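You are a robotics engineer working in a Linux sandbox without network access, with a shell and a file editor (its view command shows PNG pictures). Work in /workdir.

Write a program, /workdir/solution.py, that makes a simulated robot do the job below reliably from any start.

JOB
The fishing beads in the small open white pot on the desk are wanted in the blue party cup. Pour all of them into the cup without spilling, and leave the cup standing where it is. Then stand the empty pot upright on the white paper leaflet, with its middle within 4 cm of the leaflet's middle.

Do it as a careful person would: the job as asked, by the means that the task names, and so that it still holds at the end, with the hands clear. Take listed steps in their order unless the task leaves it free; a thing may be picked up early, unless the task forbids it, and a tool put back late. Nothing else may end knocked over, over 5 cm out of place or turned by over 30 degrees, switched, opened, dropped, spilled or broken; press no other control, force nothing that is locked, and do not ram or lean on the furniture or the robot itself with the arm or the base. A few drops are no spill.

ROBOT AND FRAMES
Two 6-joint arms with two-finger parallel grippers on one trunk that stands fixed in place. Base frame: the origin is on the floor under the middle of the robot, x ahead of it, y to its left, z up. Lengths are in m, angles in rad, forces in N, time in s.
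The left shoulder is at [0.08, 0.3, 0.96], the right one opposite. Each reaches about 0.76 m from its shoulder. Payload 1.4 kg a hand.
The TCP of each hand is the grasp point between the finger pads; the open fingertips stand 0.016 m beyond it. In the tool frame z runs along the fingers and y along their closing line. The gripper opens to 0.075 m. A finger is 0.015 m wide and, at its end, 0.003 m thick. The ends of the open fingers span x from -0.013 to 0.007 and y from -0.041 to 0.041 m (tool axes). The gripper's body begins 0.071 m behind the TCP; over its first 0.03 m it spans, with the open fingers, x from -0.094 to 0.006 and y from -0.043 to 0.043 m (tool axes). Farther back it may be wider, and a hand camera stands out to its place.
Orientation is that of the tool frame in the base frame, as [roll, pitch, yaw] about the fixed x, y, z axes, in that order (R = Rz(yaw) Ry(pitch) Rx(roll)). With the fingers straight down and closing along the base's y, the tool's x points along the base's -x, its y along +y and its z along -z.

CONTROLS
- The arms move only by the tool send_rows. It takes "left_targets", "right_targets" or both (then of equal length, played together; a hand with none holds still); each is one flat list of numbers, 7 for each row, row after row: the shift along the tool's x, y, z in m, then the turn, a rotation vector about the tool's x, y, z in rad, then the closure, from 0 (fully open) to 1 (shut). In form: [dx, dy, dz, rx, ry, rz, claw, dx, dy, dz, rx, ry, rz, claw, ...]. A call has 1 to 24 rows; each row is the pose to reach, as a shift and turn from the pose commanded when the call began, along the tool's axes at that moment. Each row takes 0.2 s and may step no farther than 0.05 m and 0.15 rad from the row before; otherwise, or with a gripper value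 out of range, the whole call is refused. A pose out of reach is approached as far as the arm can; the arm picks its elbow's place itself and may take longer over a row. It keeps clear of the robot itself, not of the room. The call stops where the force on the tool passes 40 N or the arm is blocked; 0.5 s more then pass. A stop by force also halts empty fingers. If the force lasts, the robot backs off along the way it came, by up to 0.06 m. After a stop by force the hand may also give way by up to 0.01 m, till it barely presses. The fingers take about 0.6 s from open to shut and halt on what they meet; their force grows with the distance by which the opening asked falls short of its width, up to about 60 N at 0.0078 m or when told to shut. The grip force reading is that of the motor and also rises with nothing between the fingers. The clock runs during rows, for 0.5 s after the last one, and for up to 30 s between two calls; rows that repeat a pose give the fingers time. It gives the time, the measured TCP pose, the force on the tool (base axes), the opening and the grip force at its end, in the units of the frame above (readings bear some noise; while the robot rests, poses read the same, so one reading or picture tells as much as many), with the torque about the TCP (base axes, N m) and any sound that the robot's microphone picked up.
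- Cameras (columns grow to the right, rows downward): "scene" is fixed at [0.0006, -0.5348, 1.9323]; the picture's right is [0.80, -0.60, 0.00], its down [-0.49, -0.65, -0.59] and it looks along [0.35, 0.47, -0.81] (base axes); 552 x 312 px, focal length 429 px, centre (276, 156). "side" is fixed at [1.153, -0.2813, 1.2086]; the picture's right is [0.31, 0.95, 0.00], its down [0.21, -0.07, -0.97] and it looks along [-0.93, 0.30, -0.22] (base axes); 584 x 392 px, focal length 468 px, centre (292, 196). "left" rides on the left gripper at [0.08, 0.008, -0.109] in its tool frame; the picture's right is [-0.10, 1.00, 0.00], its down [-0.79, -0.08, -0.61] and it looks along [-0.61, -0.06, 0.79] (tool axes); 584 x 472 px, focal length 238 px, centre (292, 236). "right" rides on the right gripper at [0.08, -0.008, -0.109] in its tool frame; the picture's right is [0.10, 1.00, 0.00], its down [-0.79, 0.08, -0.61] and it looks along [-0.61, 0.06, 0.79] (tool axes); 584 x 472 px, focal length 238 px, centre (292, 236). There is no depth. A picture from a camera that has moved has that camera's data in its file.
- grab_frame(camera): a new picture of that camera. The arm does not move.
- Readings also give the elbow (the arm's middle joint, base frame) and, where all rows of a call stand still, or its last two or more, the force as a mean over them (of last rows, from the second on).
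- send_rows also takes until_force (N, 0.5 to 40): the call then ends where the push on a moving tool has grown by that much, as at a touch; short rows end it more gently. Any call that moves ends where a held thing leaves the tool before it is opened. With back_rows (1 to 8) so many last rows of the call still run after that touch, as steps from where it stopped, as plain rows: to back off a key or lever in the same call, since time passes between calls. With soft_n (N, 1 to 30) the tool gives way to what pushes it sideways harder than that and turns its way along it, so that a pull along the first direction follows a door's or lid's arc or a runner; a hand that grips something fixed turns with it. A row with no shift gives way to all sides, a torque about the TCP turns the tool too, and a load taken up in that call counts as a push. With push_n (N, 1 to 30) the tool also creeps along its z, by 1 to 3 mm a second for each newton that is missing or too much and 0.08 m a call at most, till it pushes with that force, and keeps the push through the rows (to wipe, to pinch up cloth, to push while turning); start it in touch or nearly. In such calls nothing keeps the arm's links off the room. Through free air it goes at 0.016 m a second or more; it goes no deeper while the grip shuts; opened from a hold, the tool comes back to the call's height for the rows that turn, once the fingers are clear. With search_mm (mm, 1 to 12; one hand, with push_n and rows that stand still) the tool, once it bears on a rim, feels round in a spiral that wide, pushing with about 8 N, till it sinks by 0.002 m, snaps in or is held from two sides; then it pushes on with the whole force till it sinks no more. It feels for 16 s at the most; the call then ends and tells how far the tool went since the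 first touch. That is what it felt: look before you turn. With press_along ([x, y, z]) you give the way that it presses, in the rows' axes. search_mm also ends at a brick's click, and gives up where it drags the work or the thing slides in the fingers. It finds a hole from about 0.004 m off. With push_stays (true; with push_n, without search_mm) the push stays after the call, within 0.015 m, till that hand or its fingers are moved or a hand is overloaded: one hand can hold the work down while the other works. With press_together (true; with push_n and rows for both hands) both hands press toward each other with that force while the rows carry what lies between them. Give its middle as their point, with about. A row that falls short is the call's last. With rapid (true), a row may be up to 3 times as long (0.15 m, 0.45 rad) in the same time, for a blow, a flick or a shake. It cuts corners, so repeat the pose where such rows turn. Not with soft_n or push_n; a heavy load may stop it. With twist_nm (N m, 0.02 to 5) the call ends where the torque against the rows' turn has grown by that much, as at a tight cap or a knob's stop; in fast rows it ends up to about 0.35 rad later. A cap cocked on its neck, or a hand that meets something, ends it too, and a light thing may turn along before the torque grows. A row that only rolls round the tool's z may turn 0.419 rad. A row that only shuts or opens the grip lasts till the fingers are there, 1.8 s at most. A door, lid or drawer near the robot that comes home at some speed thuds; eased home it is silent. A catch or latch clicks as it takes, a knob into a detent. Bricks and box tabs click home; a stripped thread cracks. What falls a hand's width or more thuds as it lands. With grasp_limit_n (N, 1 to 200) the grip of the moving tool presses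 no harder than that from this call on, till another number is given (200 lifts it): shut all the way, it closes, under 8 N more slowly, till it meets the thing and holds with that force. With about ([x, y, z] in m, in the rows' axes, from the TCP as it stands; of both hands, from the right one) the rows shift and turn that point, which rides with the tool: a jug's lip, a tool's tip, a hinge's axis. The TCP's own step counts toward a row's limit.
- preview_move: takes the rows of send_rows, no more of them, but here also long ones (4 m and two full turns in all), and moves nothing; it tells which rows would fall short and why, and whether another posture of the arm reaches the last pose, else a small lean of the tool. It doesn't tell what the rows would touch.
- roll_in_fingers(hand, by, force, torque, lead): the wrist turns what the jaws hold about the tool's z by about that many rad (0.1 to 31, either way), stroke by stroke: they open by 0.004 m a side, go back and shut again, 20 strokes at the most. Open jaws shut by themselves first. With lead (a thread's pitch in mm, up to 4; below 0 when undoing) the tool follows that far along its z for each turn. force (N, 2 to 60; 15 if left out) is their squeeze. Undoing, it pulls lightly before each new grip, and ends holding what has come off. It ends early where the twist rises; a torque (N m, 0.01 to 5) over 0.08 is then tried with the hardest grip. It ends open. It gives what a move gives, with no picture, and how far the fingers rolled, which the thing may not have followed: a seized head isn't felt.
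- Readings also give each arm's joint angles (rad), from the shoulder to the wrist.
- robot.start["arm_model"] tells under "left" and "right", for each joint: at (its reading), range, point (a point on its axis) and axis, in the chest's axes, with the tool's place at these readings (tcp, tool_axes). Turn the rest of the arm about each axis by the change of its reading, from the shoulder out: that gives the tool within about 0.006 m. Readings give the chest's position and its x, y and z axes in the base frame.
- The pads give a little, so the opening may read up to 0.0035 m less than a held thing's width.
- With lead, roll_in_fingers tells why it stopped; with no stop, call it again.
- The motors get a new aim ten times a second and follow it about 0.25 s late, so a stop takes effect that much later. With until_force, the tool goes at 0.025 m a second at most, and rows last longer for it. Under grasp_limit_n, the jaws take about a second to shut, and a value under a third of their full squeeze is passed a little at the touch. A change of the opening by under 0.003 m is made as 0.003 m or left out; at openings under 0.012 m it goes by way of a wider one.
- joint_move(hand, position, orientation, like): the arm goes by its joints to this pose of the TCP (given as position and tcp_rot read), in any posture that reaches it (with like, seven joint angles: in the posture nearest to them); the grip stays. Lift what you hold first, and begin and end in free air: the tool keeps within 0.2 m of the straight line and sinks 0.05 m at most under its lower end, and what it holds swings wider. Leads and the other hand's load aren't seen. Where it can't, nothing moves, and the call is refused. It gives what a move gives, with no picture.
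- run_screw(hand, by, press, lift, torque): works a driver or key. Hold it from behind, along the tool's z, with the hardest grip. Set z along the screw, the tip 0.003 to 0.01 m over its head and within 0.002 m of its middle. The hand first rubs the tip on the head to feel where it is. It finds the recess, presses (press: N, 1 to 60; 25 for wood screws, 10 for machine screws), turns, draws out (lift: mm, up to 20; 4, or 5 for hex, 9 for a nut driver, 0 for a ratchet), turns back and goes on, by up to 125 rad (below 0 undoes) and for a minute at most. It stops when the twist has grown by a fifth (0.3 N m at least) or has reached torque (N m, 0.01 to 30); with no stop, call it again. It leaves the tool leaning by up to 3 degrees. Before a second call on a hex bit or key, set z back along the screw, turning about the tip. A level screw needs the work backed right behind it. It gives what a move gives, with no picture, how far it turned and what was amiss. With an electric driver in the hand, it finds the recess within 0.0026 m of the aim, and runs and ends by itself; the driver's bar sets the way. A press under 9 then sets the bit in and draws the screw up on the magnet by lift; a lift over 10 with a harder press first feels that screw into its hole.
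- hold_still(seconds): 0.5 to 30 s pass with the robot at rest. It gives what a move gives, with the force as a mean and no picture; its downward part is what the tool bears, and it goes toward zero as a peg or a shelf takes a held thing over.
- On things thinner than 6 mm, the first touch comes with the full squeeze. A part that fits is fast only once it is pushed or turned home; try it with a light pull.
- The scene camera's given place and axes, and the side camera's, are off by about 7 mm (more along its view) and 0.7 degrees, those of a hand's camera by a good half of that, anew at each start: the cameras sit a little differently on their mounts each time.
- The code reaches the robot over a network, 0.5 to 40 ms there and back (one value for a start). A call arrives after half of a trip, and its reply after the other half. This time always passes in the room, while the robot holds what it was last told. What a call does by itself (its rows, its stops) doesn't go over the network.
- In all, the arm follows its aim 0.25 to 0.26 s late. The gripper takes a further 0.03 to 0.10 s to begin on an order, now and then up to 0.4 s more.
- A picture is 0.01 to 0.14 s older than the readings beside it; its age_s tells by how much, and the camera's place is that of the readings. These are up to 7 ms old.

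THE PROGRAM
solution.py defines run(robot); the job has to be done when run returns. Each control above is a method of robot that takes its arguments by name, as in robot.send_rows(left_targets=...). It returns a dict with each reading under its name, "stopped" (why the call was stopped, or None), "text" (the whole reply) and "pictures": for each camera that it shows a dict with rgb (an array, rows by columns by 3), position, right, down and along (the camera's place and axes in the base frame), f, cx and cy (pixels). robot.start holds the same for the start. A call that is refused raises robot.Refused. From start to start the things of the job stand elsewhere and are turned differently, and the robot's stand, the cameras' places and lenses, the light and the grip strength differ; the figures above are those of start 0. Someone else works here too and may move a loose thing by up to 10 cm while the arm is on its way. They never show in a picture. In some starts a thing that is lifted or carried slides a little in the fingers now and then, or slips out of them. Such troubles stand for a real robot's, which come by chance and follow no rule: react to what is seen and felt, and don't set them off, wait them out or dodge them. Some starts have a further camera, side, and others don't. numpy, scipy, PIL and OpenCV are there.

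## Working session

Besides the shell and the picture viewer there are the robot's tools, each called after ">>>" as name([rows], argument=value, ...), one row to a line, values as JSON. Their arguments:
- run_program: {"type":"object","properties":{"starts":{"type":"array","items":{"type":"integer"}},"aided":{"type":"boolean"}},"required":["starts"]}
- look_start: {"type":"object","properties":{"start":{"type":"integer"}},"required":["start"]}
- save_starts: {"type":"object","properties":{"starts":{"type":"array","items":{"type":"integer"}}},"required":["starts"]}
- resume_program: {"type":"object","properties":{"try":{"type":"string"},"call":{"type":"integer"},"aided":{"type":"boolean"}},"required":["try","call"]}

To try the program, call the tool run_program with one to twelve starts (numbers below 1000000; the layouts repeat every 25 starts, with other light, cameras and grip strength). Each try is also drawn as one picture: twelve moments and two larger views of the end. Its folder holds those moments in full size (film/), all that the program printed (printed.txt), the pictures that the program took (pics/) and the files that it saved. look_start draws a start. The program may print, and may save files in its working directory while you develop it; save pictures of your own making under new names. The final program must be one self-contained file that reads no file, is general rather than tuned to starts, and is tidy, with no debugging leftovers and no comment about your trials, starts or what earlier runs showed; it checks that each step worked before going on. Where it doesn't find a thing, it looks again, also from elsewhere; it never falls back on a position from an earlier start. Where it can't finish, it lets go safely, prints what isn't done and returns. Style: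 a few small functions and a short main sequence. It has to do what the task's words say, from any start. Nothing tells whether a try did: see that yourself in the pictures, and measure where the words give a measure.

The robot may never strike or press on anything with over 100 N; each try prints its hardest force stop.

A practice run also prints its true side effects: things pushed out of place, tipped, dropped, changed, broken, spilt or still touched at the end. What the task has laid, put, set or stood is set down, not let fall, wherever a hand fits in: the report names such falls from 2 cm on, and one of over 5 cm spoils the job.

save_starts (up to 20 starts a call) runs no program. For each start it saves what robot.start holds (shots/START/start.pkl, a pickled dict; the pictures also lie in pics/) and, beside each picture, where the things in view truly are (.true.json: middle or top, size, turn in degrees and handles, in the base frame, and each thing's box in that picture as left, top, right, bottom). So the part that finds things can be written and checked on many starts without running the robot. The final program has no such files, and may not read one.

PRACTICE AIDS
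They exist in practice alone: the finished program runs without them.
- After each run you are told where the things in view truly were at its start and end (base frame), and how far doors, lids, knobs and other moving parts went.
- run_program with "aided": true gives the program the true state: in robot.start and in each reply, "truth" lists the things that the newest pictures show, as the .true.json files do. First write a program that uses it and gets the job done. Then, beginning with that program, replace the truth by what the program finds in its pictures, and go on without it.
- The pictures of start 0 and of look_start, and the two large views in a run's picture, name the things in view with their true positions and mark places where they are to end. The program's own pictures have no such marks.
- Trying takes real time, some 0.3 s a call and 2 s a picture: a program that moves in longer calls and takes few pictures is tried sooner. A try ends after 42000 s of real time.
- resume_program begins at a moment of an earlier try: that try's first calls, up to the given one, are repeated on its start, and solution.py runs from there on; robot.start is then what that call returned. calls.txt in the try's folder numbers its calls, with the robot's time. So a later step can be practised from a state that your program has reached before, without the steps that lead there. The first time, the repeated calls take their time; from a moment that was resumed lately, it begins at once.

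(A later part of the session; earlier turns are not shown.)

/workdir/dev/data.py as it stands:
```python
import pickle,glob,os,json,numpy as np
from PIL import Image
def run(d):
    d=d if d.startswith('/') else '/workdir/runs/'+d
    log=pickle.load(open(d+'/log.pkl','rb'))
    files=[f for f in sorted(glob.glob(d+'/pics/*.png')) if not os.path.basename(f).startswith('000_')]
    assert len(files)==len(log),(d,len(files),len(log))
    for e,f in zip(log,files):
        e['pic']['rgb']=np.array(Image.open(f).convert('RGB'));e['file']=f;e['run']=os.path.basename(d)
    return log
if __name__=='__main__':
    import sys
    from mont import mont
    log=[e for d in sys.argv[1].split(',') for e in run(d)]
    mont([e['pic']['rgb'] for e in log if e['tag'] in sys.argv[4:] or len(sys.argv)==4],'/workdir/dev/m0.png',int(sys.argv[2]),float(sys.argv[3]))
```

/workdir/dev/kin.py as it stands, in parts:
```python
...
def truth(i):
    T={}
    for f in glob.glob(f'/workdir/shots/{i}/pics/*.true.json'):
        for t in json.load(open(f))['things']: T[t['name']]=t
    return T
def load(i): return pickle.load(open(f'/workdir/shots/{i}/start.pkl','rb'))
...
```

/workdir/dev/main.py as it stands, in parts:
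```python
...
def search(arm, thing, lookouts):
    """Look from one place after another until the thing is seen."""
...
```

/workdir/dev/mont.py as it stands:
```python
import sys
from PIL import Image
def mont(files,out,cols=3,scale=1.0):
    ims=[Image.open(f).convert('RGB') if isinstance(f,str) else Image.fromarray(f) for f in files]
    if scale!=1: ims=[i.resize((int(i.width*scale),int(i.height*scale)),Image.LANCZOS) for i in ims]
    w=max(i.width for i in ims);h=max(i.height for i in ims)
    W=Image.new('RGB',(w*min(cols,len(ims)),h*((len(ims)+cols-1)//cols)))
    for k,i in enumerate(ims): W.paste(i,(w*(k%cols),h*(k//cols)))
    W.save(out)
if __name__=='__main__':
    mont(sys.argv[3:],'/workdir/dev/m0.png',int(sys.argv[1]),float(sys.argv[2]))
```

```bash
cd /workdir; grep -H leant runs/010*/log.txt | cut -c1-260; echo; grep -H '!!\|None' runs/010*/log.txt | grep -v true | cut -c1-200; echo; cat runs/010_start119/log.txt | cut -c1-170 | head -90
```

```text
runs/010_start110/log.txt:    pic14 fit leaflet None q0.47 
runs/010_start119/log.txt:!! pick_up: the pot has slid in the fingers
runs/010_start121/log.txt:    pic14 fit leaflet None q0.50 
runs/010_start124/log.txt:    pic14 fit leaflet None q0.47 

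## let_go
  send21 t5 at[394 300 967] e[0 0 -3] r[0 0 0] tau0 q[-43 26 186 113 89 141] F[6 3 1] o75  
## pick_up
  send12 t8 at[479 102 977] e[-1 2 7] r[0 0 0] tau0 q[13 62 128 116 87 167] F[-3 1 1] o75  
    true pot[445 -33 790]0 cup[585 -47 822]0 leaflet[541 81 761]0
    pic1 fit cup [579 -51 881] q0.65 err[-6 -4 0]
    true pot[445 -33 790]0 cup[585 -47 822]0 leaflet[541 81 761]0
    pic2 fit pot [440 -31 830] q0.59 err[-5 2 10]
## close_in
  send5 t11 at[439 -31 972] e[-1 -1 2] r[-1 0 0] tau1 q[44 72 116 111 88 182] F[-5 2 -2] o75  
  send3 t12 at[442 -32 934] e[3 -2 4] r[0 0 0] tau0 q[44 75 124 98 89 182] F[0 0 2] o75  
    true pot[445 -33 790]0 cup[585 -47 822]0 leaflet[541 81 761]0
    pic3 fit pot [443 -33 822] q0.80 err[-2 0 2]
  send4 t13 at[443 -33 861] e[0 0 -1] r[0 0 0] tau0 q[44 85 138 76 89 182] F[0 0 3] o75  
    true pot[445 -33 790]0 cup[585 -47 822]0 leaflet[541 81 761]0
    pic4 fit pot [446 -34 820] q0.79 err[1 -1 0]
  send2 t15 at[446 -34 825] e[0 0 0] r[0 -1 0] tau1 q[44 92 141 64 89 183] F[0 1 2] o75  
    true pot[445 -33 790]0 cup[585 -47 822]0 leaflet[541 81 761]0
    pic5 fit pot [447 -35 818] q0.75 err[2 -2 -2]
  send2 t16 at[447 -35 792] e[0 0 -1] r[0 0 0] tau0 q[44 99 141 56 89 185] F[0 1 3] o75  
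    true pot[445 -33 790]0 cup[585 -47 822]0 leaflet[541 81 761]0
    pic6 fit pot [449 -35 819] q0.79 err[4 -2 -1]
  send1 t18 at[447 -35 791] e[0 0 -1] r[0 0 0] tau1 q[44 99 142 56 89 186] F[0 1 2] o54  
  send2 t19 at[444 -31 814] e[-4 3 -15] r[1 2 0] tau2 q[44 93 142 64 90 186] F[1 0 -3] o54  
  send1 t20 at[446 -34 825] e[-2 0 -4] r[0 0 0] tau0 q[44 91 141 64 90 186] F[0 0 -3] o53  
    true pot[445 -31 801]1 cup[585 -47 822]0 leaflet[541 81 761]0
    pic7 fit pot [-1 1 5] q0.73 
!! pick_up: the pot has slid in the fingers
## let_go
## set_down
  send2 t22 at[449 -35 866] e[1 0 2] r[0 0 0] tau0 q[44 84 137 74 90 186] F[-1 0 -4] o53  
  send2 t22 at[452 -37 856] e[5 -2 17] r[-1 -2 0] tau2 q[44 86 139 68 90 186] F[-1 1 1] o53  
  send1 t23 at[446 -35 835] e[-2 0 -3] r[0 0 0] tau0 q[44 89 141 66 90 186] F[2 1 1] o53  
  send2 t24 at[446 -35 831] e[0 0 0] r[0 0 0] tau0 q[44 90 142 65 90 186] F[4 -1 0] o53  
  send2 t25 at[446 -34 826] e[0 0 1] r[0 0 0] tau0 q[44 91 142 63 90 186] F[-2 2 2] o53  
  send2 t26 at[446 -35 821] e[0 0 0] r[0 0 0] tau0 q[44 92 142 62 90 186] F[0 1 2] o53  
  send2 t27 at[445 -34 815] e[-1 1 -1] r[0 0 0] tau0 q[44 93 143 61 90 186] F[0 1 1] o53  
  send2 t28 at[446 -36 814] e[1 -1 4] r[0 0 0] tau0 q[44 93 143 59 89 186] F[-1 0 1] o53  
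  send2 t29 at[447 -37 814] e[0 -2 5] r[-1 0 0] tau1 q[44 94 143 58 88 187] F[-3 2 4] o53  
  send2 t30 at[447 -38 814] e[1 -1 5] r[-1 0 0] tau1 q[44 94 143 57 87 187] F[-3 1 4] o53  
  send2 t30 at[447 -38 815] e[0 0 -13] r[0 0 0] tau1 q[44 94 143 57 87 187] F[0 0 0] o53  
  send1 t31 at[446 -38 813] e[-1 1 -1] r[0 0 0] tau1 q[44 94 143 57 87 187] F[2 -1 1] o75  
  send6 t33 at[450 2 852] e[-5 0 -10] r[1 2 0] tau2 q[36 85 142 78 87 177] F[2 -1 -2] o75  
  send6 t35 at[450 1 972] e[0 -1 2] r[0 0 0] tau0 q[36 71 116 116 88 174] F[8 0 0] o75  
## pick_up
  send4 t36 at[484 101 972] e[4 1 2] r[0 -1 0] tau1 q[14 64 127 115 88 167] F[9 0 1] o75  
    true pot[447 -38 790]0 cup[585 -47 822]0 leaflet[541 81 761]0
    pic8 fit cup [581 -50 879] q0.69 err[-4 -3 -2]
    true pot[447 -38 790]0 cup[585 -47 822]0 leaflet[541 81 761]0
    pic9 fit pot [443 -36 827] q0.59 err[-4 2 7]
## close_in
  send5 t39 at[438 -34 979] e[-4 1 9] r[-1 -1 0] tau1 q[45 70 116 110 89 184] F[-4 2 1] o75  
  send3 t40 at[445 -37 931] e[2 -2 4] r[0 -1 0] tau1 q[45 76 125 95 89 184] F[-1 1 3] o75  
    true pot[447 -38 790]0 cup[585 -47 822]0 leaflet[541 81 761]0
    pic10 fit pot [447 -37 822] q0.80 err[0 1 2]
  send4 t42 at[446 -37 861] e[-1 0 -1] r[0 0 -1] tau0 q[45 86 136 75 89 185] F[-1 0 2] o75  
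    true pot[447 -38 790]0 cup[585 -47 822]0 leaflet[541 81 761]0
    pic11 fit pot [449 -38 820] q0.80 err[2 0 0]
  send2 t43 at[449 -37 826] e[0 1 1] r[0 0 0] tau0 q[44 91 141 63 90 187] F[1 0 2] o75  
    true pot[447 -38 790]0 cup[585 -47 822]0 leaflet[541 81 761]0
    pic12 fit pot [451 -39 818] q0.78 err[4 -1 -2]
  send2 t44 at[450 -38 793] e[0 1 1] r[0 0 0] tau0 q[44 98 143 53 90 189] F[-2 2 4] o75  
    true pot[447 -38 790]0 cup[585 -47 822]0 leaflet[541 81 761]0
    pic13 fit pot [451 -39 818] q0.81 err[4 -1 -2]
  send1 t47 at[450 -36 789] e[0 1 -4] r[0 1 0] tau0 q[44 99 143 52 90 189] F[-8 2 3] o53  
  send2 t48 at[446 -35 812] e[-5 4 -16] r[1 2 0] tau2 q[45 94 141 62 90 189] F[-1 0 -2] o53  
  send1 t49 at[450 -38 828] e[-1 1 0] r[0 0 0] tau0 q[45 91 141 62 90 190] F[2 0 -3] o53  
    true pot[448 -38 829]0 cup[585 -47 822]0 leaflet[541 81 761]0
    pic14 fit pot [2 2 29] q0.82 
  send7 t51 at[451 -40 970] e[0 0 0] r[0 0 0] tau0 q[45 72 116 104 90 191] F[8 -3 -1] o53  
    true pot[449 -40 971]1 cup[585 -47 822]0 leaflet[541 81 761]0
    pic15 fit pot [2 2 30] q0.78 
## pour
  tilt 25
  send9 t53 at[583 -14 996] e[-2 -2 14] r[-1 -1 0] tau25 q[36 98 59 102 112 182] F[8 -3 1] o53  
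  tilt 45
  send7 t55 at[623 -19 984] e[2 4 -3] r[0 0 0] tau45 q[40 99 62 81 139 170] F[9 -4 1] o53  
    true pot[620 -17 989]45 cup[585 -47 822]0 leaflet[541 81 761]0
    pic16 fit pot [2 2 29] q0.86 
    pic16 fit cup [586 -47 879] q0.70 err[1 0 -2]
  tilt 58
  send5 t58 at[634 -30 964] e[-1 0 5] r[0 0 0] tau58 q[43 102 66 66 146 146] F[6 -3 1] o53  
    true pot[631 -29 971]58 cup[585 -47 822]0 leaflet[541 81 761]0
    pic17 fit pot [2 2 30] q0.89 
    pic17 fit cup [585 -46 876] q0.67 err[0 1 -5]
  tilt 68
  send6 t60 at[637 -42 942] e[1 -1 -2] r[0 0 0] tau68 q[43 103 76 46 138 121] F[-9 4 -1] o53  
    true pot[634 -42 950]69 cup[585 -47 822]0 leaflet[541 81 761]0
    pic18 fit pot [1 2 30] q0.88 
    pic18 fit cup [585 -47 876] q0.50 err[0 0 -5]
```

View /workdir/runs/010_start119/film.png

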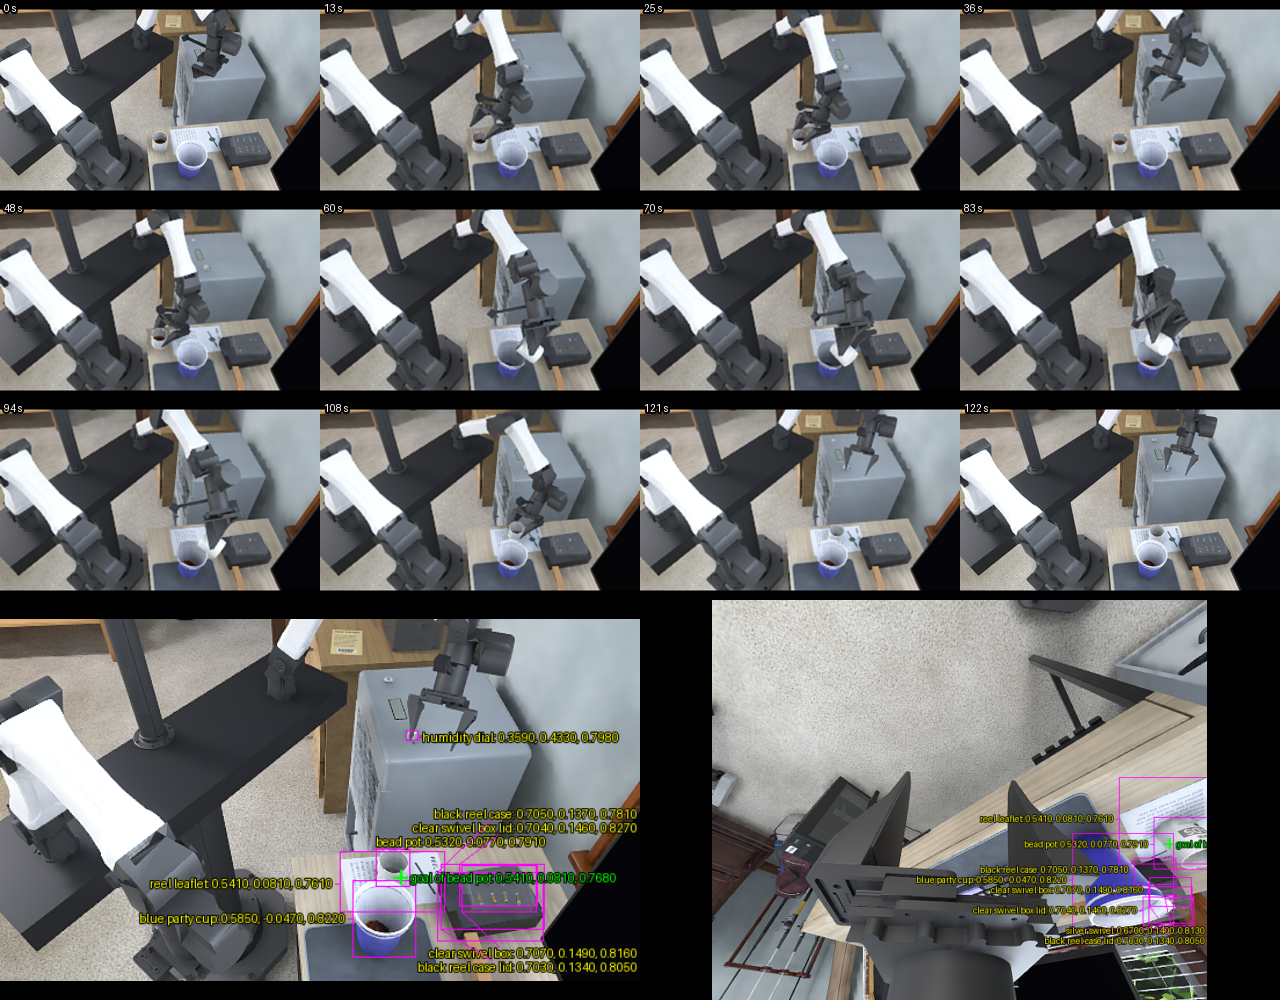

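```bash
cd /workdir; cat > dev/stats.py <<'E'
import glob,re,sys,numpy as np,collections
Q=collections.defaultdict(list)
for f in sorted(sum([glob.glob(f'/workdir/runs/{p}*/log.txt') for p in sys.argv[1:]],[])):
    step='';T=collections.defaultdict(list);rims=[];ev=[]
    for l in open(f):
        if l.startswith('##'): step=l[3:].strip()
        if l.startswith('!!') : ev.append(l.strip())
        if 'leant' in l: ev.append('LEANT '+l[-80:].strip())
        if l.strip().startswith('true'):
            for n,v in re.findall(r'(\w+)\[([-\d ]+)\]',l): T[n].append(np.array(v.split(),int))
        m=re.search(r'fit (\w+) (None|\[[-\d ]+\]) q([-\d.]+)',l)
        if m:
            held=m[2]!='None' and int(m[2][1:-1].split()[2])<300
            Q[m[1],'held' if held else step,m[2]=='None'].append(float(m[3]))
            if held: rims.append(m[2][1:-1].split()[2])
    mv={n:int(np.abs(np.array(v)-v[0])[:,:2].max()) for n,v in T.items() if n!='pot'}
    end=int(np.linalg.norm((T['pot'][-1]-T['leaflet'][-1])[:2])) if T else None
    print(f.split('/')[-2],mv,'end',end,'rim',' '.join(rims),ev)
for k,v in sorted(Q.items()): print(k,len(v),np.percentile(v,[0,5,50,100]).round(2))
E
python3 dev/stats.py 008 009 010
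```

```text
008_start100 {'cup': 0, 'leaflet': 0} end 12 rim 27 2 28 28 21 22 22 30 29 30 30 29 29 28 24 ['!! pick_up: the pot has slid in the fingers', '!! pour: the cup is not where it was']
008_start114 {'cup': 0, 'leaflet': 0} end 20 rim 28 26 26 26 26 26 25 25 ['LEANT 119 97 92 87 166] F[0 -1 2] o75  the left forearm leant on something, up to 5 N']
009_start100 {'cup': 0, 'leaflet': 0} end 12 rim 29 24 24 24 24 24 25 24 []
009_start101 {'cup': 0, 'leaflet': 0} end 6 rim 29 28 28 28 28 28 28 28 []
009_start102 {'cup': 0, 'leaflet': 0} end 6 rim 28 28 28 28 28 28 29 27 27 []
009_start103 {'cup': 0, 'leaflet': 0} end 19 rim 27 27 27 27 27 26 26 26 27 27 []
009_start104 {'cup': 0, 'leaflet': 0} end 16 rim 30 29 30 30 30 30 30 29 30 []
009_start105 {'cup': 0, 'leaflet': 0} end 5 rim 29 29 29 29 29 29 28 29 []
009_start106 {'cup': 0, 'leaflet': 0} end 11 rim 28 28 26 26 26 26 26 26 []
009_start107 {'cup': 0, 'leaflet': 0} end 1 rim 30 29 24 24 25 25 25 3 []
009_start108 {'cup': 1, 'leaflet': 2} end 6 rim 22 33 33 32 32 32 32 31 21 ['!! pick_up: stopped in row 5 (left hand): the held thing left the tool; the commanded pose is now the measured one', 'LEANT 13 108 92 88 155] F[-6 1 3] o75  the left forearm leant on something, up to 8 N', 'LEANT 3 108 91 87 154] F[-4 2 5] o75  the left forearm leant on something, up to 13 N', 'LEANT 13 109 89 87 155] F[4 0 4] o75  the left forearm leant on something, up to 11 N', 'LEANT 4 108 93 87 155] F[-7 3 6] o75  the left forearm leant on something, up to 12 N', 'LEANT 15 106 96 87 152] F[-5 2 8] o75  the left forearm leant on something, up to 9 N', 'LEANT 15 107 95 87 152] F[3 2 6] o75  the left forearm leant on something, up to 11 N', 'LEANT 5 107 93 87 153] F[-6 5 8] o75  the left forearm leant on something, up to 13 N', 'LEANT 17 109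 93 86 152] F[5 3 8] o56  the left forearm leant on something, up to 14 N']
009_start109 {'cup': 0, 'leaflet': 0} end 8 rim 29 30 29 29 30 29 28 30 []
010_start110 {'cup': 0, 'leaflet': 0} end 1 rim 29 29 29 29 29 29 29 29 29 []
010_start113 {'cup': 0, 'leaflet': 0} end 9 rim 30 30 30 30 30 30 29 30 []
010_start117 {'cup': 0, 'leaflet': 0} end 12 rim 29 29 29 29 30 30 29 29 []
010_start118 {'cup': 0, 'leaflet': 0} end 8 rim 30 29 29 28 28 28 27 20 []
010_start119 {'cup': 0, 'leaflet': 0} end 9 rim 5 29 30 29 30 30 30 29 30 ['!! pick_up: the pot has slid in the fingers']
010_start120 {'cup': 0, 'leaflet': 0} end 2 rim 28 28 28 29 29 29 29 28 28 []
010_start121 {'cup': 0, 'leaflet': 0} end 8 rim 30 30 28 28 28 28 27 22 22 []
010_start124 {'cup': 0, 'leaflet': 0} end 6 rim 30 30 29 29 29 28 28 29 28 []
010_start133 {'cup': 0, 'leaflet': 0} end 14 rim 28 28 28 28 28 28 28 29 []
010_start139 {'cup': 0, 'leaflet': 0} end 22 rim 30 30 30 30 30 30 30 30 []
('cup', 'pick_up', False) 26 [0.62 0.65 0.71 0.74]
('cup', 'pour', False) 93 [0.42 0.46 0.63 0.84]
('cup', 'pour', True) 1 [0.35 0.35 0.35 0.35]
('leaflet', 'set_down', False) 22 [0.61 0.61 0.67 0.71]
('leaflet', 'stand_on_leaflet', False) 22 [0.6  0.64 0.7  0.73]
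('leaflet', 'stand_on_leaflet', True) 5 [0.47 0.47 0.47 0.5 ]
('pot', 'close_in', False) 118 [0.64 0.68 0.78 0.84]
('pot', 'held', False) 193 [0.56 0.65 0.81 0.9 ]
('pot', 'pick_up', False) 26 [0.57 0.59 0.65 0.77]
('pot', 'set_down', False) 22 [0.53 0.55 0.6  0.65]
```

```bash
cd /workdir; for f in runs/0{08,09,10}*/log.txt; do echo -n "$(dirname $f | cut -d/ -f2) "; grep 'true pot' $f | head -6 | awk '{print $2,$3}' | uniq | tr '\n' ';'; k=$(dirname $f | sed 's/.*start//'); python3 - <<E
import sys;sys.path.insert(0,'dev');import kin
T=kin.truth($k%25);print('   layout',[ [round(x*1000) for x in T[n]['centre'][:2]] for n in('bead pot','blue party cup','reel leaflet')], end=' ')
E
grep 'true pot' $f | head -1 | cut -c28-; done
```

```text
008_start100 pot[439 21;   layout [[439, 21], [585, 7], [541, 152]] up[585 7 822]0 leaflet[541 152 761]0
008_start114 pot[455 -50;   layout [[455, -50], [629, -21], [541, 81]] cup[629 -21 822]0 leaflet[541 81 761]0
009_start100 pot[439 21;   layout [[439, 21], [585, 7], [541, 152]] up[585 7 822]0 leaflet[541 152 761]0
009_start101 pot[464 -62;   layout [[464, -62], [646, -62], [576, 46]] cup[646 -62 822]0 leaflet[576 46 761]0
009_start102 pot[411 -19;   layout [[411, -19], [617, -4], [506, 117]] cup[617 -4 822]0 leaflet[506 117 761]0
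009_start103 pot[384 4;   layout [[384, 4], [518, -54], [506, 117]] p[518 -54 822]0 leaflet[506 117 761]0
009_start104 pot[440 -57;   layout [[440, -57], [615, -42], [541, 81]] cup[615 -42 822]0 leaflet[541 81 761]0
009_start105 pot[499 -28;   layout [[499, -28], [640, -78], [612, 81]] cup[640 -78 822]0 leaflet[612 81 761]0
009_start106 pot[445 8;   layout [[445, 8], [665, 14], [576, 117]] p[665 14 822]0 leaflet[576 117 761]0
009_start107 pot[419 -31;   layout [[419, -31], [613, -37], [541, 81]] cup[613 -37 822]0 leaflet[541 81 761]0
009_start108 pot[468 17;   layout [[468, 17], [612, 38], [541, 152]] up[612 38 822]0 leaflet[541 152 761]0
009_start109 pot[433 -48;   layout [[433, -48], [603, -29], [541, 81]] cup[603 -29 822]0 leaflet[541 81 761]0
010_start110 pot[399 -10;   layout [[399, -10], [525, -41], [506, 117]] cup[525 -41 822]0 leaflet[506 117 761]0
010_start113 pot[381 9;   layout [[381, 9], [583, 4], [506, 117]] p[583 4 822]0 leaflet[506 117 761]0
010_start117 pot[475 -3;   layout [[475, -3], [609, -33], [576, 117]] up[609 -33 822]0 leaflet[576 117 761]0
010_start118 pot[454 18;   layout [[454, 18], [590, 7], [541, 152]] up[590 7 822]0 leaflet[541 152 761]0
010_start119 pot[445 -33;   layout [[445, -33], [585, -47], [541, 81]] cup[585 -47 822]0 leaflet[541 81 761]0
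010_start120 pot[453 -55;   layout [[453, -55], [619, -21], [541, 81]] cup[619 -21 822]0 leaflet[541 81 761]0
010_start121 pot[422 -6;   layout [[422, -6], [547, -26], [506, 117]] up[547 -26 822]0 leaflet[506 117 761]0
010_start124 pot[392 14;   layout [[392, 14], [571, -5], [506, 117]] up[571 -5 822]0 leaflet[506 117 761]0
010_start133 pot[468 17;   layout [[468, 17], [612, 38], [541, 152]] up[612 38 822]0 leaflet[541 152 761]0
010_start139 pot[455 -50;   layout [[455, -50], [629, -21], [541, 81]] cup[629 -21 822]0 leaflet[541 81 761]0
```

```bash
cd /workdir; ls runs/010_start133 runs/010_start133/pics | head -50; cat runs/010_start133/log.txt | cut -c1-150 | sed -n 28,130p
```

```text
runs/010_start133:
calls.txt
film
film.png
log.txt
pics
printed.txt
solution.py

runs/010_start133/pics:
000_left.json
000_left.png
000_right.json
000_right.png
000_scene.json
000_scene.png
000_side.json
000_side.png
004_left.json
004_left.png
005_left.json
005_left.png
008_left.json
008_left.png
011_left.json
011_left.png
013_left.json
013_left.png
016_left.json
016_left.png
020_left.json
020_left.png
022_left.json
022_left.png
027_left.json
027_left.png
031_left.json
031_left.png
036_left.json
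036_left.png
038_left.json
038_left.png
058_left.json
058_left.png
068_left.json
068_left.png
088_left.json
088_left.png
089_left.json
089_left.png
  send7 t22 at[465 15 970] e[-1 -1 0] r[0 0 0] tau0 q[33 67 124 106 89 183] F[-5 2 -2] o56  
    true pot[468 18 956]0 cup[612 38 822]0 leaflet[541 152 761]0
    pic8 fit pot [0 1 28] q0.79 
## pour
  tilt 25
  send10 t25 at[610 63 1028] e[-2 0 17] r[0 -1 0] tau26 q[22 93 56 109 110 181] F[-14 2 -3] o56  
  tilt 45
  send7 t27 at[647 60 1000] e[-1 2 -15] r[0 2 0] tau44 q[27 94 65 86 138 170] F[-6 2 -3] o56  
  send1 t28 at[648 58 1008] e[1 0 -8] r[0 0 0] tau45 q[27 93 64 85 138 170] F[-1 0 -4] o56  
    true pot[654 63 996]44 cup[612 38 822]0 leaflet[541 152 761]0
    pic9 fit pot [-1 1 28] q0.84 
    pic9 fit cup [611 33 893] q0.64 err[-1 -5 12]
  tilt 58
  send6 t31 at[658 51 993] e[0 -1 19] r[-1 -1 0] tau59 q[29 95 68 71 142 140] F[3 0 0] o56  
  send1 t32 at[660 50 979] e[2 -2 5] r[0 -1 0] tau59 q[29 96 70 68 143 140] F[2 0 2] o56  
    true pot[667 54 970]57 cup[612 38 822]0 leaflet[541 152 761]0
    pic10 fit pot [-1 1 28] q0.86 
    pic10 fit cup [610 36 893] q0.69 err[-2 -2 12]
  tilt 68
  send7 t34 at[658 43 945] e[-1 0 -16] r[1 2 0] tau67 q[28 97 84 49 133 115] F[10 -4 1] o56  
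  send1 t35 at[657 43 952] e[-1 0 -8] r[0 0 0] tau68 q[28 95 86 48 132 115] F[7 -2 -1] o56  
  send1 t36 at[658 43 961] e[0 0 0] r[0 0 0] tau68 q[28 94 84 48 132 115] F[-6 2 -4] o56  
    true pot[665 42 952]66 cup[612 38 822]0 leaflet[541 152 761]0
    pic11 fit pot [0 2 28] q0.88 
    pic11 fit cup [609 40 891] q0.56 err[-3 2 10]
  tilt 76
  send5 t38 at[658 40 957] e[2 0 6] r[0 0 0] tau76 q[27 93 95 32 122 99] F[8 -2 2] o56  
    true pot[666 37 949]73 cup[612 38 822]0 leaflet[541 152 761]0
    pic12 fit pot [0 2 28] q0.86 
    pic12 fit cup [610 41 892] q0.48 err[-2 3 11]
  tilt 80
  send5 t41 at[656 38 949] e[0 0 -2] r[0 0 0] tau80 q[26 92 101 23 117 92] F[8 -2 0] o56  
  tilt 84
  send5 t42 at[653 35 950] e[-1 0 0] r[0 0 0] tau84 q[26 90 108 12 112 87] F[9 -4 -2] o56  
  tilt 88
  send4 t44 at[652 31 951] e[0 -1 2] r[0 0 0] tau88 q[26 90 112 4 108 83] F[11 -3 -2] o56  
  tilt 92
  send5 t45 at[650 31 948] e[1 -1 -2] r[0 0 0] tau92 q[26 89 118 -7 104 80] F[8 -3 -1] o56  
  tilt 96
  send6 t47 at[648 33 951] e[0 1 -1] r[0 0 0] tau96 q[25 86 129 -22 103 80] F[2 -1 -1] o56  
  tilt 100
  send5 t49 at[647 33 953] e[1 0 0] r[0 0 0] tau100 q[25 85 135 -34 103 80] F[4 -2 -2] o56  
  tilt 104
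  send6 t50 at[641 33 956] e[-1 -1 1] r[0 0 0] tau104 q[26 82 144 -48 104 80] F[7 -2 -3] o56  
  tilt 108
  send6 t52 at[639 34 957] e[0 -1 1] r[0 0 0] tau108 q[26 82 151 -62 104 81] F[1 0 0] o56  
  tilt 112
  send5 t54 at[638 36 961] e[2 1 4] r[0 0 0] tau112 q[25 82 155 -74 105 81] F[3 -1 -1] o56  
  tilt 116
  send6 t55 at[632 37 958] e[0 1 0] r[0 0 0] tau116 q[26 82 162 -86 106 81] F[3 0 -1] o56  
  tilt 120
  send5 t57 at[629 39 967] e[0 1 8] r[0 -1 0] tau121 q[26 82 167 -100 108 81] F[-1 0 0] o56  
  send1 t58 at[628 38 966] e[0 0 7] r[0 -1 0] tau121 q[26 82 167 -101 108 81] F[-3 1 4] o56  
  send1 t58 at[628 38 958] e[-1 0 -2] r[0 0 0] tau120 q[26 83 167 -100 108 81] F[-3 1 1] o56  
  tilt 124
  send5 t60 at[626 37 960] e[1 -1 0] r[0 0 0] tau124 q[26 85 169 -109 109 80] F[3 1 0] o56  
  tilt 128
  send4 t62 at[621 37 962] e[0 -1 2] r[0 0 0] tau128 q[26 86 170 -115 103 73] F[0 0 2] o55  
    true pot[631 32 962]124 cup[612 38 822]0 leaflet[541 152 761]0
    pic13 fit pot [-1 2 28] q0.69 
  tilt 115
  send6 t64 at[629 36 962] e[-4 0 -20] r[1 1 -1] tau113 q[26 80 162 -79 105 81] F[1 0 -3] o55  
  tilt 95
  send10 t66 at[648 33 991] e[0 0 16] r[-1 -2 0] tau97 q[26 79 125 -15 106 82] F[1 -2 -1] o55  
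  tilt 75
  send9 t69 at[657 46 979] e[0 4 2] r[0 0 0] tau75 q[27 90 91 40 126 102] F[-9 3 -1] o54  
  tilt 50
  send11 t72 at[655 66 1007] e[1 -2 -8] r[0 1 0] tau50 q[28 93 64 84 147 165] F[11 -3 3] o54  
  tilt 25
  send6 t73 at[611 71 1024] e[0 -2 2] r[0 0 0] tau25 q[20 93 58 110 111 181] F[-12 2 -5] o54  
## stand_on_leaflet
  send15 t77 at[480 251 965] e[0 1 -5] r[0 0 0] tau0 q[-22 51 151 111 88 160] F[7 3 0] o53  
    true pot[480 252 952]3 cup[612 38 822]0 leaflet[541 152 761]0
    pic14 fit pot [-3 1 29] q0.73 
    pic14 fit leaflet [551 145 781] q0.68 err[10 -7 20]
## set_down
  send9 t80 at[549 142 980] e[-1 0 10] r[0 -1 0] tau1 q[4 79 100 120 87 177] F[-5 1 0] o53  
  send5 t82 at[551 141 857] e[1 -1 4] r[0 0 1] tau0 q[4 99 113 96 87 167] F[-4 0 2] o53  
  send2 t83 at[550 142 829] e[1 0 1] r[0 0 0] tau0 q[4 104 113 92 87 165] F[-1 0 2] o53  
  send2 t84 at[551 142 825] e[1 -1 1] r[0 0 0] tau0 q[4 105 113 90 87 165] F[0 1 2] o53  
  send2 t85 at[551 142 819] e[0 1 -1] r[0 0 0] tau0 q[4 107 113 89 87 165] F[-5 -1 2] o53  
  send2 t86 at[551 142 814] e[0 0 0] r[0 0 0] tau0 q[4 107 114 88 87 165] F[-4 0 2] o53  
  send2 t87 at[551 142 809] e[0 0 0] r[0 0 0] tau0 q[4 108 114 87 87 165] F[2 0 -1] o53  
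  send2 t88 at[551 142 806] e[0 -1 1] r[0 0 0] tau0 q[4 109 114 86 87 165] F[-2 0 1] o53  
  send2 t89 at[552 142 804] e[1 0 4] r[0 0 0] tau0 q[4 109 114 85 87 165] F[-4 0 3] o53  
  send2 t90 at[554 141 804] e[2 -1 5] r[-1 -1 0] tau1 q[4 110 114 84 87 165] F[-5 -1 5] o53  
  send2 t90 at[554 140 804] e[1 -1 5] r[0 0 0] tau1 q[4 110 114 83 86 165] F[-2 1 5] o53  
  send2 t91 at[554 140 805] e[0 0 -13] r[0 0 0] tau1 q[4 110 114 83 86 165] F[2 0 0] o53  
  send1 t92 at[552 141 804] e[-2 1 -1] r[0 1 0] tau1 q[4 110 115 84 86 165] F[1 0 0] o75  
  send6 t94 at[546 178 839] e[-5 -3 -14] r[0 2 0] tau2 q[-4 106 107 106 86 154] F[-4 0 -2] o75  
  send5 t96 at[544 179 971] e[-1 0 1] r[0 -1 0] tau1 q[-4 75 110 118 88 173] F[7 1 0] o75  
  send7 t98 at[481 249 972] e[0 -1 2] r[1 0 0] tau1 q[-22 50 149 113 88 161] F[7 2 1] o75  
    true pot[553 144 791]0 cup[612 38 822]0 leaflet[541 152 761]0
    pic15 fit leaflet [551 145 780] q0.62 err[10 -7 19]
    true pot[553 144 791]0 cup[612 38 822]0 leaflet[541 152 761]0
    pic16 fit pot [557 141 847] q0.64 err[4 -3 26]
```

```bash
cd /workdir; cat > dev/ends.py <<'E'
import glob,sys,numpy as np,re
from PIL import Image
sys.path.insert(0,'/workdir/dev')
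from mont import mont
ims=[]
for d in sorted(glob.glob(f'/workdir/runs/{sys.argv[1]}*')):
    L=open(d+'/log.txt').read()
    n=int(re.findall(r'pic(\d+) fit pot',L[L.rfind('tilt 128'):])[0])
    f=[x for x in sorted(glob.glob(d+'/pics/*_left.png')) if '/000_' not in x]
    ims.append(np.array(Image.open(f[n-1]).convert('RGB').crop((100,60,484,372))))
mont(ims,'/workdir/dev/m0.png',4,0.9)
E
python3 dev/ends.py 010
```

```text
(no output)
```

View /workdir/dev/m0.png

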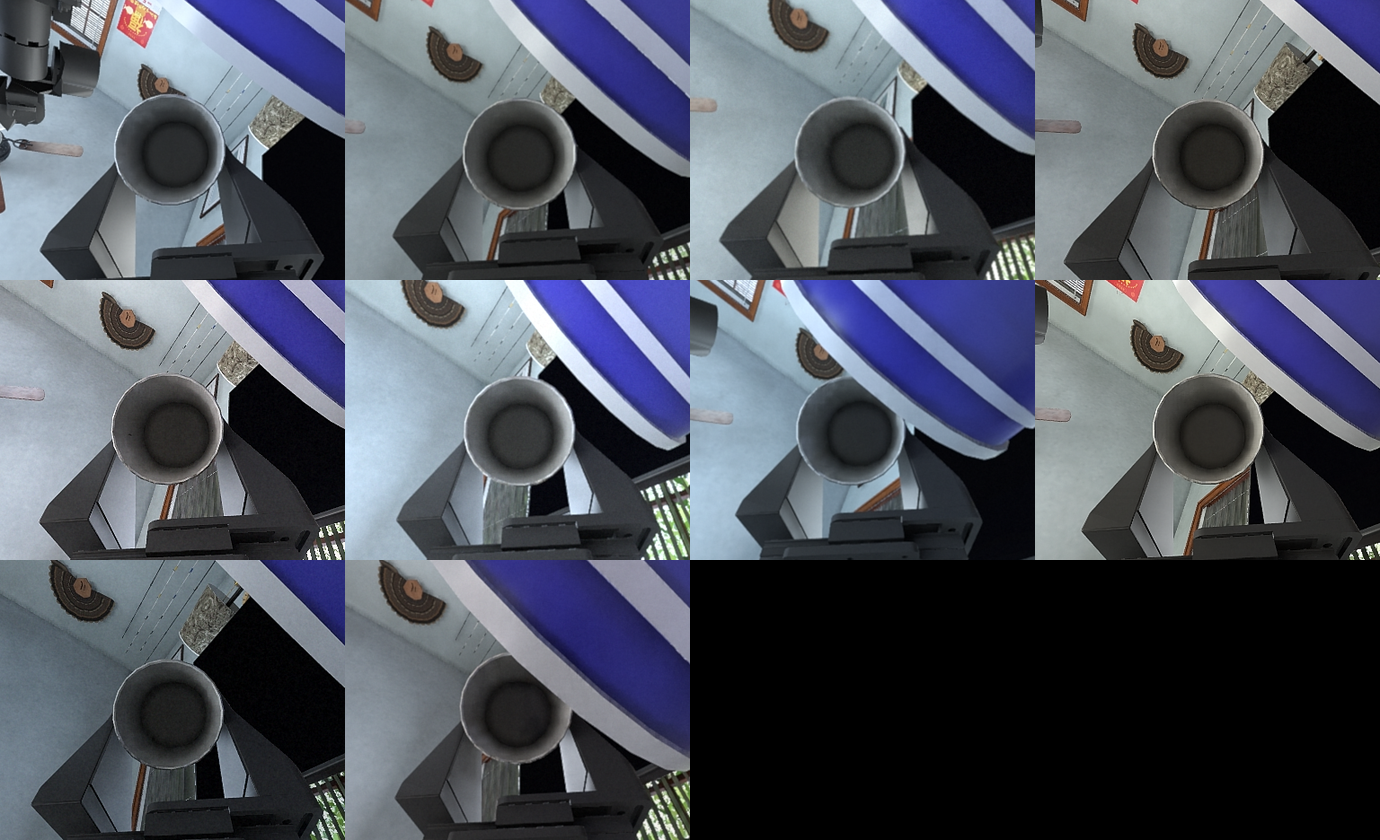

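```bash
cd /workdir; cat > dev/camclear.py <<'E'
import glob,sys,numpy as np,re,json
for d in sorted(sum([glob.glob(f'/workdir/runs/{p}*') for p in sys.argv[1:]],[])):
    L=open(d+'/log.txt').read();t=L[L.rfind('tilt 128'):]
    m=re.search(r'pic(\d+) fit pot (\S+ \S+ \S+) q(\S+)',t);n=int(m[1])
    cup=np.array(re.search(r'cup\[([-\d ]+)\]',t)[1].split(),int)/1000
    pot=np.array(re.search(r'pot\[([-\d ]+)\]',t)[1].split(),int)/1000
    tt=re.search(r'pot\[[-\d ]+\](\d+)',t)[1]
    at=np.array(re.findall(r'at\[([-\d ]+)\]',t[:m.start()])[-1].split(),int)/1000
    f=[x for x in sorted(glob.glob(d+'/pics/*_left.json')) if '/000_' not in x]
    j=json.load(open(f[n-1]));c=np.array(j['position'])
    est=np.array(re.findall(r'fit cup \[([-\d ]+)\]',L[:L.rfind('tilt 128')])[-1].split(),int)/1000
    c2=c+pot-at
    print(d[-8:],'q',m[3],'true tilt',tt,'cam r %.0f dz %.0f'%(np.linalg.norm((c2-cup)[:2])*1000,(c2[2]-.881)*1000),'| by estimate r %.0f dz %.0f'%(np.linalg.norm((c-est)[:2])*1000,(c[2]-est[2])*1000),'pot-cup',((pot-cup-[0,0,.059])*1000).round(),'est err',((est-cup-[0,0,.059])*1000).round(),'pot-at',((pot-at)*1000).round())
E
python3 dev/camclear.py 009 010; cd dev; python3 f6.py | tail -42
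```

```text
start100 q 0.61 true tilt 128 cam r 107 dz -9 | by estimate r 103 dz -16 pot-cup [-1. -1. 74.] est err [ 4.  6. -6.] pot-at [-8. -5. 13.]
start101 q 0.71 true tilt 127 cam r 94 dz -13 | by estimate r 99 dz -14 pot-cup [15.  0. 69.] est err [ 1. -1.  6.] pot-at [ 5.  4. -5.]
start102 q 0.62 true tilt 130 cam r 93 dz -15 | by estimate r 95 dz -19 pot-cup [15. -1. 69.] est err [10. -3.  5.] pot-at [-8.  2. -1.]
start103 q 0.73 true tilt 129 cam r 113 dz -13 | by estimate r 101 dz -18 pot-cup [-5.  2. 68.] est err [ 9.  1. -7.] pot-at [-20.   4.  12.]
start104 q 0.67 true tilt 128 cam r 88 dz -10 | by estimate r 96 dz -16 pot-cup [ 17. -11.  73.] est err [ -5. -12.  17.] pot-at [ 11.   6. -11.]
start105 q 0.72 true tilt 128 cam r 94 dz -9 | by estimate r 96 dz -17 pot-cup [13. -4. 74.] est err [ 2.  0. 11.] pot-at [ 0. -1. -3.]
start106 q 0.70 true tilt 125 cam r 92 dz -20 | by estimate r 96 dz -17 pot-cup [16.  3. 63.] est err [8. 2. 4.] pot-at [-2.  4. -7.]
start107 q 0.68 true tilt 127 cam r 99 dz -13 | by estimate r 101 dz -14 pot-cup [ 9.  0. 71.] est err [3. 2. 3.] pot-at [ 1.  1. -2.]
start108 q 0.76 true tilt 125 cam r 86 dz -14 | by estimate r 93 dz -13 pot-cup [20. -1. 69.] est err [9. 7. 9.] pot-at [ -1.  -5. -10.]
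start109 q 0.71 true tilt 128 cam r 96 dz -11 | by estimate r 96 dz -13 pot-cup [11. -1. 73.] est err [ 2. -5.  5.] pot-at [-1.  7. -3.]
start110 q 0.71 true tilt 126 cam r 101 dz -8 | by estimate r 102 dz -14 pot-cup [ 3. -9. 73.] est err [2. 3. 8.] pot-at [-3. -5. -2.]
start113 q 0.67 true tilt 126 cam r 92 dz -14 | by estimate r 97 dz -15 pot-cup [14. -5. 68.] est err [ 6. -4.  7.] pot-at [ 0.  6. -6.]
start117 q 0.67 true tilt 128 cam r 102 dz -4 | by estimate r 93 dz -17 pot-cup [ 7.  2. 79.] est err [ 2. -1.  1.] pot-at [-10.   3.  12.]
start118 q 0.64 true tilt 129 cam r 107 dz 1 | by estimate r 98 dz -17 pot-cup [-3. -6. 83.] est err [-4. 10.  0.] pot-at [-5. -7. 18.]
start119 q 0.64 true tilt 128 cam r 107 dz -6 | by estimate r 96 dz -14 pot-cup [-1. -1. 76.] est err [ 2.  2. -4.] pot-at [-13.   1.  12.]
start120 q 0.73 true tilt 128 cam r 100 dz -16 | by estimate r 98 dz -13 pot-cup [ 9.  5. 68.] est err [9. 3. 0.] pot-at [-8.  5. -3.]
start121 q 0.56 true tilt 123 cam r 87 dz -20 | by estimate r 98 dz -18 pot-cup [21. -9. 62.] est err [ 8. -5. 12.] pot-at [  3.   1. -14.]
start124 q 0.67 true tilt 126 cam r 94 dz -16 | by estimate r 101 dz -16 pot-cup [12. -7. 65.] est err [ 5. -3.  8.] pot-at [ 2.  1. -8.]
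start133 q 0.69 true tilt 124 cam r 88 dz -2 | by estimate r 96 dz -13 pot-cup [19. -6. 81.] est err [-2.  3. 11.] pot-at [10. -5.  0.]
start139 q 0.56 true tilt 125 cam r 69 dz -19 | by estimate r 97 dz -12 pot-cup [37. -8. 65.] est err [ 13. -12.  23.] pot-at [ 14.   5. -30.]
0.46 0.12 r0.44 tilterr 0.8 lip [13. 19. 13. 13. 13.  9.  5.] delta [-49. -53. -53. -52. -27.] clear 24 30 xmax 589 az [-172.  155.  145.  153.  129.] dq 0.33 0.20
0.46 0.04 r0.48 tilterr 0.1 lip [12. 18. 13. 13. 13.  9.  5.] delta [-50. -53. -53. -52. -31.] clear 24 30 xmax 592 az [-176.  149.  139.  146.  125.] dq 0.35 0.18
0.46 -0.08 r0.55 tilterr 0.0 lip [ 7. 15. 13. 13. 13.  9.  5.] delta [-54. -53. -53. -53. -40.] clear 23 30 xmax 583 az [-174.  148.  137.  141.  128.] dq 0.33 0.15
0.46 -0.16 r0.61 tilterr 0.0 lip [33. 11. 13. 13. 13.  9.  5.] delta [-61. -54. -53. -54. -48.] clear 20 30 xmax 574 az [-174.  153.  141.  141.  135.] dq 0.31 0.14
0.52 0.12 r0.49 tilterr 0.1 lip [11. 17. 13. 13. 13.  9.  5.] delta [-51. -53. -53. -52. -33.] clear 24 30 xmax 630 az [-161.  163.  153.  160.  140.] dq 0.36 0.17
0.52 0.04 r0.53 tilterr 0.0 lip [ 8. 16. 13. 13. 13.  9.  5.] delta [-52. -53. -53. -53. -37.] clear 23 30 xmax 633 az [-164.  159.  149.  154.  138.] dq 0.32 0.16
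0.52 -0.08 r0.60 tilterr 0.0 lip [25. 13. 13. 13. 13.  9.  5.] delta [-58. -54. -53. -54. -46.] clear 21 30 xmax 626 az [-162.  160.  148.  150.  142.] dq 0.34 0.14
0.52 -0.16 r0.65 tilterr 0.0 lip [58. 18. 13. 13. 13.  9.  5.] delta [-69. -56. -54. -54. -53.] clear 19 30 xmax 613 az [-173.  168.  153.  150.  150.] dq 0.28 0.13
0.6 0.12 r0.57 tilterr 0.0 lip [10. 14. 13. 13. 13.  9.  5.] delta [-54. -53. -53. -53. -42.] clear 21 30 xmax 685 az [-144.  177.  166.  170.  158.] dq 0.35 0.15
0.6 0.04 r0.60 tilterr 0.0 lip [27. 12. 13. 13. 13.  9.  5.] delta [-58. -54. -53. -54. -46.] clear 21 30 xmax 686 az [-149.  175.  163.  165.  157.] dq 0.33 0.14
0.6 -0.08 r0.66 tilterr 0.0 lip [63. 22. 13. 13. 13.  9.  5.] delta [-71. -57. -54. -54. -55.] clear 18 30 xmax 681 az [-163. -179.  166.  162.  163.] dq 0.28 0.12
0.6 -0.16 r0.71 tilterr 0.0 lip [95. 46. 13. 13. 13.  9.  5.] delta [-77. -67. -58. -56. -55.] clear 17 30 xmax 680 az [-168. -166.  176.  165.  164.] dq 0.30 0.11
0.68 0.12 r0.65 tilterr 0.0 lip [54. 16. 13. 13. 13.  9.  5.] delta [-68. -56. -54. -54. -52.] clear 19 30 xmax 756 az [-144. -163. -178. -179.  180.] dq 0.28 0.13
0.68 0.04 r0.67 tilterr 0.0 lip [71. 27. 13. 13. 13.  9.  5.] delta [-72. -58. -55. -55. -55.] clear 18 30 xmax 755 az [-151. -162. -178.  177.  178.] dq 0.25 0.12
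0.68 -0.08 r0.73 tilterr 0.1 lip [110.  56.  12.  13.  13.   9.   5.] delta [-80. -73. -63. -57. -55.] clear 17 30 xmax 754 az [-159. -151. -165.  179.  176.] dq 0.34 0.11Traceback (most recent call last):
  File "/workdir/dev/f6.py", line 17, in <module>
    q=M.tilted(A,t);p,Rr=A.pose_at(q);qs.append(q)
  File "/workdir/dev/main.py", line 236, in tilted
    raise Trouble("the cup is out of reach")
main.Trouble: the cup is out of reach
```

```bash
cd /workdir/dev; python3 - <<'E'
import data,glob,numpy as np,main as M
from mont import mont
ims=[]
for d in sorted(glob.glob('/workdir/runs/007*')):
    L=[e for e in data.run(d) if e['cam']=='left' and e['tag'].startswith('tau')]
    print(d[-8:],[(e['tag'],[t.get('tilt') for n,t in e['truth'].items() if n=='bead pot'][0]) for e in L])
for d in sorted(glob.glob('/workdir/runs/007*'))[:6]:
    L=[e for e in data.run(d) if e['cam']=='left' and e['tag'].startswith('tau')]
    ims+=[(255*(e['pic']['rgb'][110:330,190:420]/255)**.6).astype(np.uint8) for e in L[-6:]]
mont(ims,'m0.png',6,1)
E
```

```text
7_start1 [('tau45', 44), ('tau62', 60), ('tau74', 72), ('tau86', 84), ('tau98', 96), ('tau110', 107), ('tau125', 122)]
_start10 [('tau45', 43), ('tau62', 61), ('tau74', 71), ('tau86', 83), ('tau98', 95), ('tau110', 107), ('tau125', 123)]
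_start11 [('tau45', 45), ('tau62', 62), ('tau74', 73), ('tau86', 83), ('tau98', 95), ('tau110', 107), ('tau125', 124)]
_start15 [('tau45', 43), ('tau62', 59), ('tau74', 73), ('tau86', 85), ('tau98', 96), ('tau110', 107), ('tau125', 123)]
_start21 [('tau45', 42), ('tau62', 59), ('tau74', 69), ('tau86', 80), ('tau98', 93), ('tau110', 104), ('tau125', 121)]
7_start5 [('tau45', 46), ('tau62', 62), ('tau74', 74), ('tau86', 86), ('tau98', 95), ('tau110', 107), ('tau125', 122)]
7_start6 [('tau45', 42), ('tau62', 59), ('tau74', 71), ('tau86', 82), ('tau98', 93), ('tau110', 104), ('tau125', 120)]
7_start9 [('tau45', 43), ('tau62', 61), ('tau74', 73), ('tau86', 84), ('tau98', 96), ('tau110', 108), ('tau125', 124)]
```

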